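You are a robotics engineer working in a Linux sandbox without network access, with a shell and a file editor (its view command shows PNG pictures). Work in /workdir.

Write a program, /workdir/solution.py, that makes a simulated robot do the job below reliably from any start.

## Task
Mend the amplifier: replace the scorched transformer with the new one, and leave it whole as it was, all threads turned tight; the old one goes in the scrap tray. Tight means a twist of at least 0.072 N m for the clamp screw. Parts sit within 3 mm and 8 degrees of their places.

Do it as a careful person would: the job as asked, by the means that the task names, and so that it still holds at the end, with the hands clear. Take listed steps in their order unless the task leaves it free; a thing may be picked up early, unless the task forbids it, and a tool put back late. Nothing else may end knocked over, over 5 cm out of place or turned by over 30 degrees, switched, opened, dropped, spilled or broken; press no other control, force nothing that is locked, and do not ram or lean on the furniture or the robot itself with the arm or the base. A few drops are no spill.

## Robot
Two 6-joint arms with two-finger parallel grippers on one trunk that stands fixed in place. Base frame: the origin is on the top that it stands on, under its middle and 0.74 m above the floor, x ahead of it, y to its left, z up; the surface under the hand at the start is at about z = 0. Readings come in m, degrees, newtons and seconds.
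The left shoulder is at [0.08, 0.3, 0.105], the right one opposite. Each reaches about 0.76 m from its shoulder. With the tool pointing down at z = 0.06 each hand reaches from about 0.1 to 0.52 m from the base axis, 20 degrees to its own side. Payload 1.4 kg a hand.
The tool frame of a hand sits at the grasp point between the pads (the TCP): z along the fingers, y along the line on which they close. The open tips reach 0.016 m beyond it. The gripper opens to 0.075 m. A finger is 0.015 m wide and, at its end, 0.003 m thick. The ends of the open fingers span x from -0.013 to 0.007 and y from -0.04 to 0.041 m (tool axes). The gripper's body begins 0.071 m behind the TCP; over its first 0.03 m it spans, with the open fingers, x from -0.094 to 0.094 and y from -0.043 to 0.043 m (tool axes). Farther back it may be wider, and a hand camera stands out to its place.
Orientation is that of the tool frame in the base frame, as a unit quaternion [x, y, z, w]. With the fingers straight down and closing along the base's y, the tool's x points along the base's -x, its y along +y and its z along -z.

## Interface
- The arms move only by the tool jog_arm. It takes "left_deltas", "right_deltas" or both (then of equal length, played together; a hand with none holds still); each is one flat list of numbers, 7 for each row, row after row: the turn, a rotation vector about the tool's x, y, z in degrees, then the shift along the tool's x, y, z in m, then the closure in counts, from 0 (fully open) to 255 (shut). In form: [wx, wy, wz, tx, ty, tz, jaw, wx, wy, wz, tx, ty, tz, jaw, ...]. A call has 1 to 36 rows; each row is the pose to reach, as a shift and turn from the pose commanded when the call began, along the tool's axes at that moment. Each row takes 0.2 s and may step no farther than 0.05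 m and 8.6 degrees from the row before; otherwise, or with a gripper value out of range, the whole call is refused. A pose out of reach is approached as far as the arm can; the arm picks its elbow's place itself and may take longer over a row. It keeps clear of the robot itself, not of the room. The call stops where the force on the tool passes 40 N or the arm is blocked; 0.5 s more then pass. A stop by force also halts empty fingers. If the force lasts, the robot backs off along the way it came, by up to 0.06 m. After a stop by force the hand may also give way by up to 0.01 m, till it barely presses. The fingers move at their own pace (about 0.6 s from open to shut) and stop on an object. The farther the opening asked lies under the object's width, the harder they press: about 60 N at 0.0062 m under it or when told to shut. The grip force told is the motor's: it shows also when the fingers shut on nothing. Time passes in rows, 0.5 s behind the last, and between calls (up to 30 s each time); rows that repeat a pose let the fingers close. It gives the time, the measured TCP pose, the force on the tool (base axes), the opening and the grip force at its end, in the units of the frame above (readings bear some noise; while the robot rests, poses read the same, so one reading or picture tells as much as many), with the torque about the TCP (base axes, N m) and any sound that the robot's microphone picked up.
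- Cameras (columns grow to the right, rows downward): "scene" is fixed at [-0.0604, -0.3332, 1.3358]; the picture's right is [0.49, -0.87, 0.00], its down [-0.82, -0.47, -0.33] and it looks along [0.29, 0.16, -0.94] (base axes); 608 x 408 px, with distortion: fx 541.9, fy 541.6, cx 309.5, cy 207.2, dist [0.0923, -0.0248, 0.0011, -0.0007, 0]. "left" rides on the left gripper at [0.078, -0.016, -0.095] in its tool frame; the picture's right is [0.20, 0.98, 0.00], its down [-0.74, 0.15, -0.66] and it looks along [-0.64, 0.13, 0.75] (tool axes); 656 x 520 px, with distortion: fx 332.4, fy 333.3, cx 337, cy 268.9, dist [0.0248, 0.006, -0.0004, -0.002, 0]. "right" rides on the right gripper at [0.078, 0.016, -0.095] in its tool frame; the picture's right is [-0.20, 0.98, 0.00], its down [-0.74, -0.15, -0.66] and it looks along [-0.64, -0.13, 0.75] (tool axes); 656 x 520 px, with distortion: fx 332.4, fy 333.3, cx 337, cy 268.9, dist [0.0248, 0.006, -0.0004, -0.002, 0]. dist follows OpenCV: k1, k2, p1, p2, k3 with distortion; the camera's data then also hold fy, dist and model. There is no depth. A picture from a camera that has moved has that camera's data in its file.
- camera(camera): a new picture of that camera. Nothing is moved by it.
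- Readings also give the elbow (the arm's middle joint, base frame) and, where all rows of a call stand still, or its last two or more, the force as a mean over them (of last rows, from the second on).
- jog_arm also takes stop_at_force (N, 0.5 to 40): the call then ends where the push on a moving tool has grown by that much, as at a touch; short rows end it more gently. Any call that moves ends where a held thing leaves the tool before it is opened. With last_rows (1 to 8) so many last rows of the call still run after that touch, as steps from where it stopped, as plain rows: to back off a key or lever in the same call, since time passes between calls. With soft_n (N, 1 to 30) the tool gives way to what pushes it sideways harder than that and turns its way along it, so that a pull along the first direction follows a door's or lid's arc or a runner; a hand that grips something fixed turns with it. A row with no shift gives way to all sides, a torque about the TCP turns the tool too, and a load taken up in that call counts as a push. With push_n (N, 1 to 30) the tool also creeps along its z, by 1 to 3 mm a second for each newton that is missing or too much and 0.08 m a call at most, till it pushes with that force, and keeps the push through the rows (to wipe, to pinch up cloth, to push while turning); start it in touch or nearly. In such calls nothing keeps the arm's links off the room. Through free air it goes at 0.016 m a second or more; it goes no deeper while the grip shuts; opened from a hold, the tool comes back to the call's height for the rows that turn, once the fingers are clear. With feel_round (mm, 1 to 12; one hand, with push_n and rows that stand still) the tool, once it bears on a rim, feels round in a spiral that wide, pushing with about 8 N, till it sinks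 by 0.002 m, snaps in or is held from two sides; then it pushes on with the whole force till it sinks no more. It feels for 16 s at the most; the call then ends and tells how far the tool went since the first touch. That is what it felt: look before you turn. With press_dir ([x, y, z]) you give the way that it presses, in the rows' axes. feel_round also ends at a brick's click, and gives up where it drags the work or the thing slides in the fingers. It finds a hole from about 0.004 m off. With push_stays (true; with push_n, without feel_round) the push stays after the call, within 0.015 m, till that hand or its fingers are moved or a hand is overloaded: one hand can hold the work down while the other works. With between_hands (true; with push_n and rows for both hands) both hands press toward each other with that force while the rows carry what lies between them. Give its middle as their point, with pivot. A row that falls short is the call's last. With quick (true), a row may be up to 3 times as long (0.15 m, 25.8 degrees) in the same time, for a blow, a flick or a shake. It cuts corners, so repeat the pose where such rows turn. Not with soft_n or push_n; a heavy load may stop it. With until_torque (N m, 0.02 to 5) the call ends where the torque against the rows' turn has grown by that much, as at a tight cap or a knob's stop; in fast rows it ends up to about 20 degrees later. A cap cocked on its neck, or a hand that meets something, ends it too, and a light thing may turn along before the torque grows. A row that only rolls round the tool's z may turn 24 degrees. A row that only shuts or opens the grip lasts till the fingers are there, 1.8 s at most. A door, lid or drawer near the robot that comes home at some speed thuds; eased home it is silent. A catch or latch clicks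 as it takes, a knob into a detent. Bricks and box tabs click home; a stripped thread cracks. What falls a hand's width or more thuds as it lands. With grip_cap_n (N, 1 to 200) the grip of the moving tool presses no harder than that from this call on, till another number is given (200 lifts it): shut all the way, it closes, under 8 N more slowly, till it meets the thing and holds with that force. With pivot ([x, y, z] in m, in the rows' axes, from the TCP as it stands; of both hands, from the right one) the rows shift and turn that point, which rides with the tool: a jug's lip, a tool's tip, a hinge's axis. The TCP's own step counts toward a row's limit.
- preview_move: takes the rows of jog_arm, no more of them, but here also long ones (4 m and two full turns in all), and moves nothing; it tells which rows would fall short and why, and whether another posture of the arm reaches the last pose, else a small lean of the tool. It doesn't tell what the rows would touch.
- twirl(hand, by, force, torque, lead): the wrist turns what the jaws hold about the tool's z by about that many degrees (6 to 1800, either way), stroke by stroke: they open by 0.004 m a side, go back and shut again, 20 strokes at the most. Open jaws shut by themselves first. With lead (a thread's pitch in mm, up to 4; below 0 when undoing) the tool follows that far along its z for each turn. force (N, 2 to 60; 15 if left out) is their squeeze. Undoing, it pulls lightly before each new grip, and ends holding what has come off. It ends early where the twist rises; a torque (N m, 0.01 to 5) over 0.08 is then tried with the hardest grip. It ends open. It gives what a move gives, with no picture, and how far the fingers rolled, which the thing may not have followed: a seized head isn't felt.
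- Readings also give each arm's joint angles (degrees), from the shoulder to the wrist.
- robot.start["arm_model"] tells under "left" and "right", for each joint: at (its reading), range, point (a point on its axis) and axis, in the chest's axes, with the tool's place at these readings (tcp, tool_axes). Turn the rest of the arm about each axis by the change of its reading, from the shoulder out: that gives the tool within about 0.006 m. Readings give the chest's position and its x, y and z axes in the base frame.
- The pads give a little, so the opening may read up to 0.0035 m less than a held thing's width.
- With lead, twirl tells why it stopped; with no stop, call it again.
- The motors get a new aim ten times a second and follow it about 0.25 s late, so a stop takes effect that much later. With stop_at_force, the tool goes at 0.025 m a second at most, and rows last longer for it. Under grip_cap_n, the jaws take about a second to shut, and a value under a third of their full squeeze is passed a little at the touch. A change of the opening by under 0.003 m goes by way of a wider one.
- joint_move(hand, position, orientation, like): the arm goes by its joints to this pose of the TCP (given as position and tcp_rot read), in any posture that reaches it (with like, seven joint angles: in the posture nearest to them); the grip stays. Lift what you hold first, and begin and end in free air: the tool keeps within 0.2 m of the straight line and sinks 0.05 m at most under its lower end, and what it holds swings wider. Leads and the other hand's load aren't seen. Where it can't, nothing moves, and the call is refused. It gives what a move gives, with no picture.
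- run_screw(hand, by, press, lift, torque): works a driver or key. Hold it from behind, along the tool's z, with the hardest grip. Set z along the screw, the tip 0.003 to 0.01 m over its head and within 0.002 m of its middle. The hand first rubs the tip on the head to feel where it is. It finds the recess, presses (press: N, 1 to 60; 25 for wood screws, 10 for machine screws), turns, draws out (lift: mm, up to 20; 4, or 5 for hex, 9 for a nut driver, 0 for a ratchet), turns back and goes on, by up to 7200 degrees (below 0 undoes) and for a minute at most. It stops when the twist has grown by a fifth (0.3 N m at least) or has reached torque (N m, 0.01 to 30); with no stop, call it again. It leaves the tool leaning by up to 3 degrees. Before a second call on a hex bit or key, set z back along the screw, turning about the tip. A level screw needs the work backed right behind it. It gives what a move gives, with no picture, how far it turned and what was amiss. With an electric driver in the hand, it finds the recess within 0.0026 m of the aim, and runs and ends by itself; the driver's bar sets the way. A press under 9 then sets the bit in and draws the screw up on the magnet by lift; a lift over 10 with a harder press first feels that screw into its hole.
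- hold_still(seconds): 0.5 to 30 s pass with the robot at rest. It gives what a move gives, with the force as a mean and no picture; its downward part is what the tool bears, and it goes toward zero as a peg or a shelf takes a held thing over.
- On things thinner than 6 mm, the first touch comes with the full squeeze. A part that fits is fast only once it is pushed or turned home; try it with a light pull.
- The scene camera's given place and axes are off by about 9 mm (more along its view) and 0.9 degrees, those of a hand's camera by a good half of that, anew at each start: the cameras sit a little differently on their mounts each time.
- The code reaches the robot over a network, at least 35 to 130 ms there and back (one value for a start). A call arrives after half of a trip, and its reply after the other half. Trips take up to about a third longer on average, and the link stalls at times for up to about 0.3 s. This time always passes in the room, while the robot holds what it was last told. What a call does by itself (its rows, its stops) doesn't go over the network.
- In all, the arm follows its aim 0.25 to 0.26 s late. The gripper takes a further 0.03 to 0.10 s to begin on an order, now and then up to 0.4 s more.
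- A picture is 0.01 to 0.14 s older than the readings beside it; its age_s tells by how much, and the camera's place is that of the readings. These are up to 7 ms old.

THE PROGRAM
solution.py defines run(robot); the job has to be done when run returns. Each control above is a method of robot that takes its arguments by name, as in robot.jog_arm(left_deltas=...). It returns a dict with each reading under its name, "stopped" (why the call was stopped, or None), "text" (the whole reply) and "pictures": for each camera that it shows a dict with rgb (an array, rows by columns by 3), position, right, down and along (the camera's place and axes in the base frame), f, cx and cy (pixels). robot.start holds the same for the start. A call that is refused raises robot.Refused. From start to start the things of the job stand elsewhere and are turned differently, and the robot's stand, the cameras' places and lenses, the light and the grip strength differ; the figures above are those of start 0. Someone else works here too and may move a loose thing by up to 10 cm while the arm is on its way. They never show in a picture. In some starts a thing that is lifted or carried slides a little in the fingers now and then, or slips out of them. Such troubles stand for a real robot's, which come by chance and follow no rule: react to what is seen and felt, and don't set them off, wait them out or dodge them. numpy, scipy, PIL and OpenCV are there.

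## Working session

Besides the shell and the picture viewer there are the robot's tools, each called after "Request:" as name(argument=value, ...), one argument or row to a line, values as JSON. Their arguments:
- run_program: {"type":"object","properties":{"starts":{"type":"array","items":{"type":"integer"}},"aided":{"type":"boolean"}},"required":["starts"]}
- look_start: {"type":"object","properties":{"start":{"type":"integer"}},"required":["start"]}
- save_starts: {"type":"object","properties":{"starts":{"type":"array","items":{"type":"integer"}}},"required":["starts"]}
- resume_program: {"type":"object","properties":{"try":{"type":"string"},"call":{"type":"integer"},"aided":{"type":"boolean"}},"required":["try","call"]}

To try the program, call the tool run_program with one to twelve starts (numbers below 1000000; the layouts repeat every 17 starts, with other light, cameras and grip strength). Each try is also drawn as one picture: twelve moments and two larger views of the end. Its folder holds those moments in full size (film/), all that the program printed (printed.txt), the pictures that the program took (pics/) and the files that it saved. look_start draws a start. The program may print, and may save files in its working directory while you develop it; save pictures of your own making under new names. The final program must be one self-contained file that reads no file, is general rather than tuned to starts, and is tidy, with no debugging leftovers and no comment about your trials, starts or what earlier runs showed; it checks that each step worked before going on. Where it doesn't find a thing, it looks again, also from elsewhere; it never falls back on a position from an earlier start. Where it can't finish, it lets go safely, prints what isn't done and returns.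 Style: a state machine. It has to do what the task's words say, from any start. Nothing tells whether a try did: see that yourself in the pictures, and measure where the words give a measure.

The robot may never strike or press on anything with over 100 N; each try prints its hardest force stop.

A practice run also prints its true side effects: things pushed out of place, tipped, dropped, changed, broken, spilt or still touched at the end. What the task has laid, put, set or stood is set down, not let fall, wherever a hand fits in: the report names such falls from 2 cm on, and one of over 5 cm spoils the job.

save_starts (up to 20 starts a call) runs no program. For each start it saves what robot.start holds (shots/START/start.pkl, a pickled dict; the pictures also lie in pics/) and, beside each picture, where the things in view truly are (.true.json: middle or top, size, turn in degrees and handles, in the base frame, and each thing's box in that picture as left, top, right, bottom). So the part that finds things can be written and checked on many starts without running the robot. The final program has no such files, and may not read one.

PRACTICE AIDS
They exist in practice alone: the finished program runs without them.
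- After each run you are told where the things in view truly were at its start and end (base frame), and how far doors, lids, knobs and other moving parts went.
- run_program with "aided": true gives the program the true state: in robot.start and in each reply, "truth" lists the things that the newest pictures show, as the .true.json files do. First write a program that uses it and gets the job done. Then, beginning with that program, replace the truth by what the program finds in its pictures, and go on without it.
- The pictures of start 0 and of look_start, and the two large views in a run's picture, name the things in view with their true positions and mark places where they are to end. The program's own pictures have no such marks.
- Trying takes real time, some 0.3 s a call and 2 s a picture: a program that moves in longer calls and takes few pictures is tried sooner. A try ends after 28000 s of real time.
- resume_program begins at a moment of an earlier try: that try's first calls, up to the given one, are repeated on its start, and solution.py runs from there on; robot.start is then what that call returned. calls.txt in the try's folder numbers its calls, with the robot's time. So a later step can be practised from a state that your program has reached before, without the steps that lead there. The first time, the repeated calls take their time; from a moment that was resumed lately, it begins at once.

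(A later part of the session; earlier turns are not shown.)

```bash
cd /workdir && sed -n 760,1341p solution.py
```

```text
            self.note(reply)
            if self.opening < self.held_width - 8 * MM:
                self.open(FULL_OPENING)
                raise Trouble("the load has slipped out of the fingers")
            if reply["stopped"]:
                return True
        return False

    def move(self, goal, pace=0.02, rests=0, **options):
        """Go straight to a pose, by `pace` metres a row."""
        q = self.solve(goal)
        step = self.kinematics.forward(q).minus(self.read)
        count = int(max(np.linalg.norm(step[:3]) / pace, np.linalg.norm(step[3:]) / (7 * DEG),
                        *np.abs(q - self.q) / JOINT_PACE)) + 1
        shares = [*np.arange(1, count + 1) / count, *[1] * rests]
        self.play_rows([self.read.nudged(step * share) for share in shares], **options)

    def swing(self, goal):
        """Go to a pose by the joints, which keeps every row within their ranges."""
        q = self.solve(self.within_reach(goal))
        fine = [self.kinematics.forward(self.q + share * (q - self.q)) for share in np.linspace(0, 1, 11)]
        steps = np.array([b.minus(a) for a, b in zip(fine, fine[1:])])
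        count = int(max(*10 * np.linalg.norm(steps[:, :3], axis=1) / 0.03,
                        *10 * np.linalg.norm(steps[:, 3:], axis=1) / (7 * DEG), *np.abs(q - self.q) / JOINT_PACE)) + 1
        shares = [*np.arange(1, count + 1) / count, 1, 1]
        if self.play_rows([self.kinematics.forward(self.q + share * (q - self.q)) for share in shares]):
            raise Trouble("the arm was stopped on its way")

    def follow(self, goals, **options):
        """Run through these poses of the fingers, one to a row."""
        return self.play_rows([self.kinematics.forward(self.solve(goal)) for goal in goals], **options)

    def open(self, opening):
        self.jaw, self.held_width = jaw_for(opening), 0.0
        self.play_rows([self.read])

    def shut(self, force, width):
        """Shut the fingers, and tell whether they then hold something of this width."""
        self.jaw = SHUT
        self.play_rows([self.read], grip_cap_n=force)
        self.held_width = width if abs(self.opening - width) < 3.5 * MM else 0.0
        return self.held_width > 0

    def take_picture(self):
        """A picture from the hand's camera, with the camera's believed pose."""
        picture = Picture(self.robot.camera(camera=self.hand)["pictures"][self.hand])
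        picture.camera = self.pose @ self.mount
        return picture

    def hide_fingers(self, picture):
        to_camera = self.mount.inv
        for corners, root in zip(finger_corners(self.opening), finger_corners(self.opening, [FINGER_ROOT] * 2)):
            picture.hide(to_camera(corners[:5]))
            picture.hide(to_camera(np.vstack([corners[[0, 4, 5]], root])))
        picture.hide(to_camera(PALM))

    def find_mount(self, picture):
        """Measure how the camera sits on the hand from the outline of the open fingers."""
        picture.camera, to_camera = self.mount, self.mount.inv
        rows = finger_outline(self.mount.p, self.opening).rows
        pixels = picture.project(to_camera(rows[:, :3]))
        normals = unit(picture.project(to_camera(rows[:, :3] + 1e-4 * rows[:, 6:9])) - pixels)
        grid = MM * np.mgrid[-15:16, -15:16, -24:25:3].reshape(3, -1).T
        pixels = picture.project(to_camera(rows[:, :3]) + grid[:, None])
        shade = np.log(cv2.GaussianBlur(picture.smooth.mean(2), (0, 0), 1.5) + 10)
        rise = picture.sample(pixels + 2 * normals, shade) - picture.sample(pixels - 2 * normals, shade)
        guess = Pose(self.mount.R @ grid[np.clip(rise, -0.15, 0.15).sum(1).argmax()])
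        fit = Fit(picture, partial(finger_outline, opening=self.opening), guess, spread(0.03, 0.15 * DEG), (6, 4, 3, 3))
        if fit.share > 0.7:
            self.mount = fit.pose.inv @ self.mount
        return fit.share > 0.7

    def learn(self, picture, fit):
        """Update the filter with a fit of the amplifier in a picture just taken."""
        seen = picture.camera.inv @ fit.pose
        noise = np.linalg.inv(fit.information + np.eye(6)) + np.diag(spread(0.1 * MM, 0.03 * DEG) ** 2)

        def surprise(state):
            return (self._true(state) @ self.mount @ seen).minus(level([*state[12:14], 0], state[14]))

        if np.linalg.norm(surprise(self.state)[:2]) > 0.04 or abs(surprise(self.state)[5]) > 12 * DEG:
            self.state[12:] = *fit.pose.p[:2], fit.pose.yaw
            self.doubt[12:, 12:] += np.eye(3)
        miss = surprise(self.state)
        H = np.array([surprise(self.state + 1e-5 * axis) - miss for axis in np.eye(15)]).T * 1e5
        if miss @ np.linalg.solve(H @ self.doubt @ H.T + noise, miss) > 60:
            self.doubt[6:, 6:] += np.diag(np.r_[4 * self.SLACK, 0.01, 0.01, 3 * DEG] ** 2)
        expected = H @ self.doubt @ H.T + noise
        gain = self.doubt @ H.T @ np.linalg.inv(expected)
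        self.state -= gain @ miss
        self.doubt -= gain @ expected @ gain.T


# --------------------------------------------------------------------------- the job

CLEAR_HEIGHT = 0.085
HOP_HEIGHT = 0.064
GENTLE = 15
PARKED_DISC = level([-0.062, -0.042, DISC_ON_DECK])
HEAD_WIDTH = 7.6 * MM
HEAD_OPENING = 18 * MM
LEAD = 0.8 * MM
THREAD = 5 * 360 * DEG
TIGHT = 0.072
MOST_VISITS = 7

# Where to look from: the hand's distance and bearing from the shoulder, and how far it is turned aside.
LOOKOUTS = [(distance, bearing * DEG, turn * DEG) for turn in (0, 70, -70)
            for distance, bearing in ((0.21, 15), (0.35, 56), (0.26, -25), (0.21, 55), (0.33, 15), (0.35, -20))]


class State(Enum):
    PREPARE = "get the hands ready"
    SURVEY = "find the parts"
    LOOSEN = "undo the clamp screw"
    LIFT_DISC = "lift the clamp disc off"
    PARK_DISC = "lay the clamp disc aside"
    LIFT_OLD = "lift the scorched transformer out"
    SCRAP_OLD = "lay the scorched transformer in the scrap tray"
    LIFT_NEW = "pick up the new transformer"
    SEAT_NEW = "plug the new transformer in"
    RETAKE_DISC = "pick the clamp disc up again"
    SEAT_DISC = "put the clamp disc back"
    TIGHTEN = "turn the clamp screw tight"
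    DONE = "done"


class Job:
    """The state machine. Each state is a method that checks its own result and names the next state.

    A state that runs into trouble is entered anew, after a search for whatever went missing.
    """

    def __init__(self, robot):
        self.robot, self.arm = robot, Arm(robot, "right")
        self.amplifier, self.tray, self.disc = Amplifier(), Tray(), Disc()
        self.old, self.new = Transformer("scorched transformer", True), Transformer("new transformer", False)
        self.part, self.in_hand, self.taken_from, self.failed_grasps = None, None, None, []
        self.tip = TIP
        self.screwed_in, self.last_twist = THREAD, 0.0

    def run(self, state=State.PREPARE):
        visits = dict.fromkeys(State, 0)
        while state is not State.DONE and visits[state] < MOST_VISITS:
            visits[state] += 1
            try:
                self.recover()
                state = getattr(self, state.name.lower())()
            except (Trouble, self.robot.Refused) as trouble:
                print(f"While trying to {state.value}: {trouble}.")
        self.withdraw()
        if visits[State.TIGHTEN] and state in (State.LOOSEN, State.LIFT_DISC):
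            state = State.SEAT_DISC
        left = list(State)[list(State).index(state):-1]
        print("Not done: " + "; ".join(step.value for step in left) + "." if left else "The amplifier is mended.")

    def recover(self):
        if self.part and not self.held:
            self.part.place, self.part.lost, self.part = self.arm.pose @ self.in_hand, True, None
        for thing in (self.amplifier, self.tray, self.new, self.old, self.disc):
            if thing.lost and thing.place:
                self.find(thing)

    # ---- states

    def prepare(self):
        self.clear_left_hand()
        picture = Picture(self.robot.start["pictures"]["right"])
        for lookout in LOOKOUTS:
            if self.arm.find_mount(picture):
                return State.SURVEY
            self.travel(self.lookout(*lookout))
            picture = self.arm.take_picture()
        raise Trouble("the fingers don't show in the hand's camera")

    def survey(self):
        self.find(self.amplifier, self.tray, self.new)
        for height, turn in ((0.13, -30), (0.12, 35), (0.10, 0)):
            self.disc.place, self.old.place = self.disc_seat(), self.ring_seat()
            self.arm.swing(self.over_post(height, turn * DEG))
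            self.see(self.amplifier)
        self.see(self.disc)
        self.touch_disc()
        return State.LOOSEN

    def loosen(self):
        """The first strokes need a hard grip; the rest, and one to spare, are made with a light one."""
        self.come_over_screw()
        self.screwed_in = min(self.screwed_in, THREAD)
        for stroke in range(round(self.screwed_in / np.pi) + 1):
            self.stroke(180 * DEG, 52 if stroke < 2 else 20, stroke * np.pi)
        self.screwed_in = 0
        self.arm.move(self.arm.pose.raised(0.02))
        return State.LIFT_DISC

    def lift_disc(self):
        if self.held is not self.disc:
            if self.screwed_in and self.disc.sits_at(self.disc_seat()):
                return State.LOOSEN
            self.take(self.disc, self.amplifier.place @ PARKED_DISC)
            self.screwed_in = 360 * DEG
            self.arm.move(self.arm.pose.raised(14 * MM), pace=3 * MM, stop_at_force=GENTLE)
            self.look()
            if np.linalg.norm(self.disc.place.p - self.disc_seat().p) < 6 * MM:
                self.arm.move(self.hand_for(self.disc_seat()))
                self.let_go()
                raise Trouble("the screw still holds the disc")
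        self.screwed_in = 0
        return State.SEAT_DISC if self.new.sits_at(self.ring_seat()) else State.PARK_DISC

    def park_disc(self):
        if self.held is not self.disc:
            return State.LIFT_DISC
        self.set_down(lambda: self.amplifier.place @ PARKED_DISC)
        return State.LIFT_OLD

    def lift_old(self):
        if self.held is not self.old:
            self.find(self.tray)
            if self.in_tray(self.old.place):
                return State.LIFT_NEW
            self.take(self.old, lean=21)
        self.arm.move(self.arm.pose.raised(0.035), pace=5 * MM)
        return State.SCRAP_OLD

    def scrap_old(self):
        if self.held is not self.old:
            return State.LIFT_OLD
        spot = self.choose_tray_spot()
        self.set_down(lambda: self.tray.place @ spot, self.tray)
        return State.LIFT_NEW if self.in_tray(self.old.place) else State.LIFT_OLD

    def lift_new(self):
        if self.held is not self.new:
            self.find(self.new)
            if self.new.sits_at(self.ring_seat()):
                return State.RETAKE_DISC
            if self.choose_grasp(self.new, self.ring_seat()) is None:
                self.turn_round(self.new)
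            self.take(self.new, self.ring_seat())
        self.arm.move(self.arm.pose.raised(0.035), pace=5 * MM)
        return State.SEAT_NEW

    def seat_new(self):
        if self.held is not self.new:
            return State.LIFT_NEW
        self.insert(self.ring_seat, rims=(24 * MM, 8 * MM))
        return State.RETAKE_DISC

    def retake_disc(self):
        if self.held is not self.disc:
            if self.disc.sits_at(self.disc_seat()):
                return State.TIGHTEN
            self.take(self.disc, self.disc_seat())
        self.arm.move(self.arm.pose.raised(0.02), pace=5 * MM)
        return State.SEAT_DISC

    def seat_disc(self):
        if self.held is not self.disc:
            return State.RETAKE_DISC
        self.insert(self.disc_seat, rims=(6 * MM,))
        return State.TIGHTEN

    def tighten(self):
        """Turn until the twist stops two strokes running and a short plain one then ends on the twist asked for."""
        self.come_over_screw()
        resisted = 0
        while resisted < 3 and self.screwed_in < 2 * THREAD:
            angle, options = (-180, {"until_torque": 1.5 * TIGHT}) if resisted < 2 else (-50, {})
            resisted = resisted + 1 if self.stroke(angle * DEG, 52, THREAD - self.screwed_in, **options) else 0
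        if not THREAD < self.screwed_in < 2 * THREAD:
            print("The screw's thread has not caught right.")
            return State.LOOSEN
        self.arm.move(self.arm.pose.raised(0.02))
        self.see(self.amplifier, self.disc)
        if not self.disc.sits_at(self.disc_seat()):
            raise Trouble("the disc doesn't sit right")
        print(f"The clamp screw went in by {self.screwed_in / (2 * np.pi):.2f} turns, to {self.last_twist:.2f} N m.")
        return State.DONE

    # ---- places

    def ring_seat(self):
        return self.amplifier.place.raised(DECK)

    def disc_seat(self):
        return self.amplifier.place.raised(DISC_TOP)

    def over_post(self, height, turn=0.0):
        post = self.amplifier.place.p
        return hand_down(post + height * UP, self.arm.kinematics.bearing(post) + turn)

    def lookout(self, distance, bearing, turn=0.0):
        shoulder = self.arm.kinematics.points[0] * [1, 1, 0]
        return hand_down(shoulder + rot(bearing * UP) @ [distance, 0, 0.15], bearing + turn)

    def in_tray(self, place):
        points = (self.tray.place.inv @ place)(self.old.hull)
        return (np.abs(points[:, :2]) < TRAY[1, :2] * MM).all() and points[:, 2].min() < TRAY_FLOOR + 12 * MM

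    # ---- looking

    @property
    def held(self):
        return self.part if self.arm.held_width else None

    @property
    def lying(self):
        return [part for part in (self.disc, self.old, self.new) if part.place and part is not self.held]

    def look(self, *wanted):
        """Take a picture and bring the beliefs up to date. Gives those wanted things that it doesn't show."""
        picture = self.arm.take_picture()
        if self.held:
            fit = self.held.track(picture, self.arm.pose @ self.in_hand, self.held.widen)
            self.in_hand = self.arm.pose.inv @ fit.pose if fit else self.in_hand
            picture.hide((self.arm.mount.inv @ self.in_hand)(self.held.hull))
        self.arm.hide_fingers(picture)
        for thing in dict.fromkeys([self.amplifier, *wanted]):
            covers = [] if thing in self.lying else [part.place(part.hull) for part in self.lying if not part.lost]
            view = picture.without(covers)
            fit = thing.place and thing.track(view, thing.place, thing.refit if thing in wanted else None)
            if thing in wanted:
                fit = fit or thing.search(view)
                thing.lost = fit is None
            if fit and thing is self.amplifier:
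                self.arm.learn(picture, fit)
                thing.place, picture.camera = self.arm.gauge, self.arm.pose @ self.arm.mount
            elif fit:
                thing.believe(fit.pose, picture.camera.p)
        if self.held:
            self.held.place = self.arm.pose @ self.in_hand
        return [thing for thing in wanted if thing.lost]

    def see(self, *things):
        """Look at things that should be in view and should not have moved."""
        before = [thing.place for thing in things]
        for thing in self.look(*things):
            raise Trouble(f"the {thing.name} is not to be seen")
        for thing, place in zip(things, before):
            if np.linalg.norm(thing.place.p - place.p) > 0.025:
                raise Trouble(f"the {thing.name} has moved")

    def find(self, *things):
        """Look for things from over their believed places, and then from all over the bench."""
        lookouts = []
        for place in [thing.place for thing in things if thing.place]:
            distance = np.linalg.norm((place.p - self.arm.kinematics.points[0])[:2])
            lookouts.append((np.clip(distance - 0.05, 0.18, 0.4), self.arm.kinematics.bearing(place.p)))
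        for lookout in lookouts + LOOKOUTS:
            self.travel(self.lookout(*lookout))
            things = self.look(*things)
            if not things:
                return
        things[0].search_range += 0.1
        raise Trouble(f"the {things[0].name} is nowhere to be seen")

    # ---- planning

    def comfort(self, hand, part):
        """1 where the hand has ample room at this pose: in its joints, from the amplifier and from other parts."""
        fingers = np.array(finger_corners(part.opening))
        edges = np.linspace(fingers[:, 1:], fingers[:, :-1], 6).reshape(-1, 3)
        points = hand(np.vstack([edges, CAMERA_BODY]))
        gap = min(self.amplifier.gap(points), *(other.gap(points) for other in self.lying if other is not part))
        return min(1, gap / (5 * MM), self.arm.room(hand) / (10 * DEG), self.arm.room(hand.raised(0.035)) / (5 * DEG))

    def choose_grasp(self, part, goal=None, lean=0):
        """The grasp that best suits both the part's place and its goal; None if none will do.

        Off the amplifier, the hand had better not jut out beyond the part, where something may stand upright.
        Nor should it come again in a way that has just failed.
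        """
        choices = []
        for grasp, awkwardness in part.grasps(lean):
            comfort = min(self.comfort(place @ grasp, part) for place in (part.place, goal or part.place))
            for failed in self.failed_grasps:
                awkwardness += 0.3 * np.cos(heading_of(grasp) - heading_of(failed)) ** 2
            if part.place.p[2] < DECK - 4 * MM:
                jut = (((part.place @ grasp)(HAND_BODY) - part.place.p) @ [1, 0, -0.5]).max()
                awkwardness += 12 * max(jut - 0.05, 0)
            if comfort > 0.2:
                choices.append((comfort - awkwardness, grasp))
        return max(choices, key=lambda choice: choice[0])[1] if choices else None

    def choose_tray_spot(self):
        """How the held transformer is to touch down, in the tray's frame: tilted only if the reach asks it."""
        tips = self.in_hand.inv(np.vstack([finger[1:5] for finger in finger_corners(FULL_OPENING)]))
        bearing = self.arm.kinematics.bearing(self.tray.place.p) - self.tray.place.yaw
        choices = []
        for tilt in np.arange(0, 13, 3) * DEG:
            for turn in np.arange(-45, 46, 15) * DEG:
                turned = rot((bearing + turn) * UP) @ rot([0, -tilt, 0]) @ rot(-heading_of(self.in_hand.inv) * UP)
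                points = np.vstack([self.old.hull, tips]) @ turned.T
                for x, y in np.mgrid[-36:37:12, -60:61:12].reshape(2, -1).T * MM:
                    margin = (TRAY[1, :2] * MM - np.abs(points[:, :2] + [x, y])).min()
                    if margin > 10 * MM:
                        spot = Pose([x, y, TRAY_FLOOR - points[:, 2].min()], turned)
                        comfort = self.comfort(self.tray.place @ spot @ self.in_hand.inv, self.old)
                        if comfort > 0.3:
                            choices.append((comfort + 30 * min(margin, 0.025) - tilt - 0.1 * abs(turn), spot))
            if max([worth for worth, _ in choices], default=0) > 1.2:
                break
        if not choices:
            raise Trouble("the tray is out of reach")
        return max(choices, key=lambda choice: choice[0])[1]

    # ---- moving

    def hand_for(self, place):
        """The hand's pose that has the held part at this place, tipped about its foot if the reach asks it."""
        foot = self.in_hand(self.part.hull[:, 2].min() * UP)
        return self.arm.within_reach(place @ self.in_hand.inv, foot)

    def height(self):
        """How far over the bench the lowest point of the hand or its load is."""
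        here = self.arm.pose
        return (here @ self.in_hand)(self.held.hull)[:, 2].min() if self.held else here.p[2] - TIP

    def travel(self, goal):
        """Go, high enough to clear everything, to over this pose. Near the post, the disc need only hop."""
        here = self.arm.pose
        hop = self.held is self.disc and np.linalg.norm((here.p - self.amplifier.place.p)[:2]) < 0.09
        rise = (HOP_HEIGHT if hop else CLEAR_HEIGHT) - self.height()
        if rise > 3 * MM:
            self.arm.move(self.arm.within_reach(here.raised(rise)), pace=0.005 if hop else 0.02)
        self.arm.swing(goal.raised(max(0, here.p[2] + rise - goal.p[2])))

    def settle(self, goal, tolerance, *watched):
        """Bring the hand to a pose that is worked out anew from each picture, more leniently with each try."""
        for leniency in (1, 1.2, 1.5, 1.8, 2.1, 2.5):
            self.arm.move(goal(), pace=8 * MM, rests=1, stop_at_force=GENTLE)
            self.see(*watched)
            miss = goal().minus(self.arm.pose) / leniency
            if (np.abs(miss[:3]) < tolerance).all() and np.linalg.norm(miss[3:]) < 2.5 * DEG:
                return
        raise Trouble("the hand doesn't get where it should")

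    def take(self, part, goal=None, lean=0):
        grasp = self.choose_grasp(part, goal, lean)
        if grasp is None:
            part.lost = True
            raise Trouble(f"there is no way to take the {part.name}")
        self.travel(part.place @ grasp)
        self.arm.open(part.opening)
        self.see(part)
        if self.comfort(part.place @ grasp, part) <= 0:
            raise Trouble(f"the {part.name} has moved")
        self.failed_grasps.append(grasp)
        self.settle(lambda: part.place.raised(part.depth + 10 * MM) @ grasp, 3 * MM, part)
        self.settle(lambda: part.place @ grasp, part.grasp_slack, part)
        self.part, self.in_hand, self.taken_from = part, self.arm.pose.inv @ part.place, part.place
        if not self.arm.shut(part.squeeze, part.width):
            self.let_go()
            raise Trouble(f"the fingers missed the {part.name}")
        self.failed_grasps.clear()
        self.look()

    def let_go(self):
        part, self.part = self.part, None
        self.arm.open(min(FULL_OPENING, part.width + 12 * MM))
        self.arm.move(self.arm.within_reach(self.arm.pose.raised(part.depth + 15 * MM)), pace=0.01)

    def set_down(self, place, *watched):
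        part = self.held
        self.travel(self.hand_for(place()))
        self.see(*watched)
        self.settle(lambda: self.hand_for(place().raised(0.033 if watched else 0.02)), 4 * MM, *watched)
        self.settle(lambda: self.hand_for(place().raised(-1.5 * MM)), (3 * MM, 3 * MM, 6 * MM))
        self.let_go()
        self.see(part)

    def turn_round(self, part):
        """Set a transformer down again, turned so that one grasp suits both it and its seat."""
        for turn in (60, -60, 100, -100):
            turned = level(part.place.p, part.place.yaw + turn * DEG)
            if self.choose_grasp(part, turned):
                self.take(part, turned)
                self.set_down(lambda: turned)
                return

    def insert(self, seat, rims):
        """Lower the held part past the rims that it could catch on, at these heights, and press it home."""
        part = self.held
        self.travel(self.hand_for(seat()))
        self.see(self.amplifier)
        if not all(self.pass_rim(seat, rim) for rim in rims):
            self.arm.move(self.hand_for(seat().raised(rims[0] + 8 * MM)), pace=5 * MM)
            if self.comfort(seat() @ self.in_hand.inv, part) < 0.3:
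                self.set_down(lambda: self.taken_from)
            raise Trouble(f"the {part.name} doesn't go in")
        self.arm.move(self.hand_for(seat().raised(-2 * MM)), pace=2 * MM, rests=2, stop_at_force=GENTLE)
        self.let_go()
        self.see(self.amplifier, part)
        if not part.sits_at(seat()):
            raise Trouble(f"the {part.name} doesn't sit right")

    def pass_rim(self, seat, rim):
        """Line the part up and lower it lightly: at first straight, then circling. Tells whether it got past."""
        for radius in (0, 3 * MM, 3 * MM):
            self.settle(lambda: self.hand_for(seat().raised(rim + 3.5 * MM)), (0.7 * MM, 0.7 * MM, 2 * MM),
                        self.amplifier)
            way = helix(radius, rim + 0.5 * MM, rim - 4.5 * MM)[::1 if radius else 3]
            self.arm.follow([self.hand_for(seat() @ Pose(point)) for point in way], stop_at_force=GENTLE)
            self.see(self.amplifier)
            if self.held.place.p[2] < seat().p[2] + rim - 2.3 * MM:
                return True
        return False

    def clear_left_hand(self):
        """Draw the idle hand back and aside, away from the tray."""
        now = self.robot.hold_still(seconds=0.5)
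        goal = np.add(self.robot.start["left_position"], [-0.06, 0.12, 0.02])
        shift = Rotation.from_quat(now["left_tcp_rot"]).inv().apply(goal - now["left_position"])
        self.robot.jog_arm(left_deltas=[float(v) for k in range(1, 7) for v in (0, 0, 0, *shift * k / 6, 0)])

    def withdraw(self):
        """Put back whatever is still held, or else lower it till it touches, and take the hand away."""
        with suppress(Trouble, self.robot.Refused):
            if self.held:
                self.set_down(lambda: self.taken_from)
        with suppress(Trouble, self.robot.Refused):
            if self.held:
                self.arm.move(self.arm.pose.raised(-self.height()), pace=5 * MM, stop_at_force=GENTLE)
                self.let_go()
            self.arm.open(min(FULL_OPENING, self.arm.opening + 10 * MM))
            self.travel(self.lookout(0.25, 0))

    # ---- the screw

    def at_screw(self, gap, turn=0.0):
        """The hand's pose with its tips this far over the disc."""
        return self.over_post(DISC_TOP + self.tip + gap, turn)

    def touch_disc(self):
        """Rest the tips on the disc, to learn how far they reach."""
        self.arm.open(0.03)
        self.settle(lambda: self.at_screw(8 * MM), 1 * MM, self.amplifier)
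        self.arm.move(self.at_screw(-4 * MM), pace=2 * MM, rests=2, stop_at_force=GENTLE)
        self.see(self.amplifier)
        reach = self.arm.pose.p[2] - DISC_TOP
        self.arm.move(self.at_screw(10 * MM))
        if abs(reach - TIP) > 3 * MM:
            raise Trouble("the disc is not at the height at which it was seen")
        self.tip = reach

    def come_over_screw(self):
        if np.linalg.norm(self.at_screw(0).minus(self.arm.pose)[:2]) > 0.01:
            self.travel(self.at_screw(0))
            self.see(self.amplifier)
        self.arm.open(HEAD_OPENING)
        self.settle(lambda: self.at_screw(12 * MM), 2 * MM, self.amplifier)

    def roll(self):
        """How far the hand is turned from its middle position over the screw."""
        return wrap(heading_of(self.arm.pose) - heading_of(self.at_screw(0)))

    def stroke(self, angle, squeeze, backed_out, **options):
        """Take the screw's head and turn it by this angle about the vertical. Tells whether it resisted.

        The farther the screw is backed out, the farther the fingertips can stay off the disc.
        """
        gap, start = 0.8 * MM + LEAD * np.clip(backed_out / (2 * np.pi), 0, 2), -angle / 2
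        height = max(gap + 2.2 * MM, self.arm.pose.p[2] - self.at_screw(0).p[2])
        self.arm.follow([self.at_screw(height, turn) for turn in np.linspace(self.roll(), start, 10)], quick=True)
        self.see(self.amplifier)
        self.settle(lambda: self.at_screw(gap, start), (1.5 * MM, 1.5 * MM, 0.6 * MM), self.amplifier)
        if not self.arm.shut(squeeze, HEAD_WIDTH):
            self.arm.open(HEAD_OPENING)
            raise Trouble("the fingers missed the screw's head")
        turns = np.linspace(0, angle, round(abs(angle) / (7.5 * DEG)) + 1)[1:]
        stopped = self.arm.follow([self.at_screw(gap + LEAD * turn / (2 * np.pi), start + turn) for turn in turns],
                                  **options)
        self.screwed_in -= self.roll() - start
        self.last_twist = self.arm.twist
        resisted = (stopped if options else self.last_twist > TIGHT) and self.arm.opening > HEAD_WIDTH - 2 * MM
        self.arm.open(HEAD_OPENING)
        return resisted


def run(robot):
    Job(robot).run()
```

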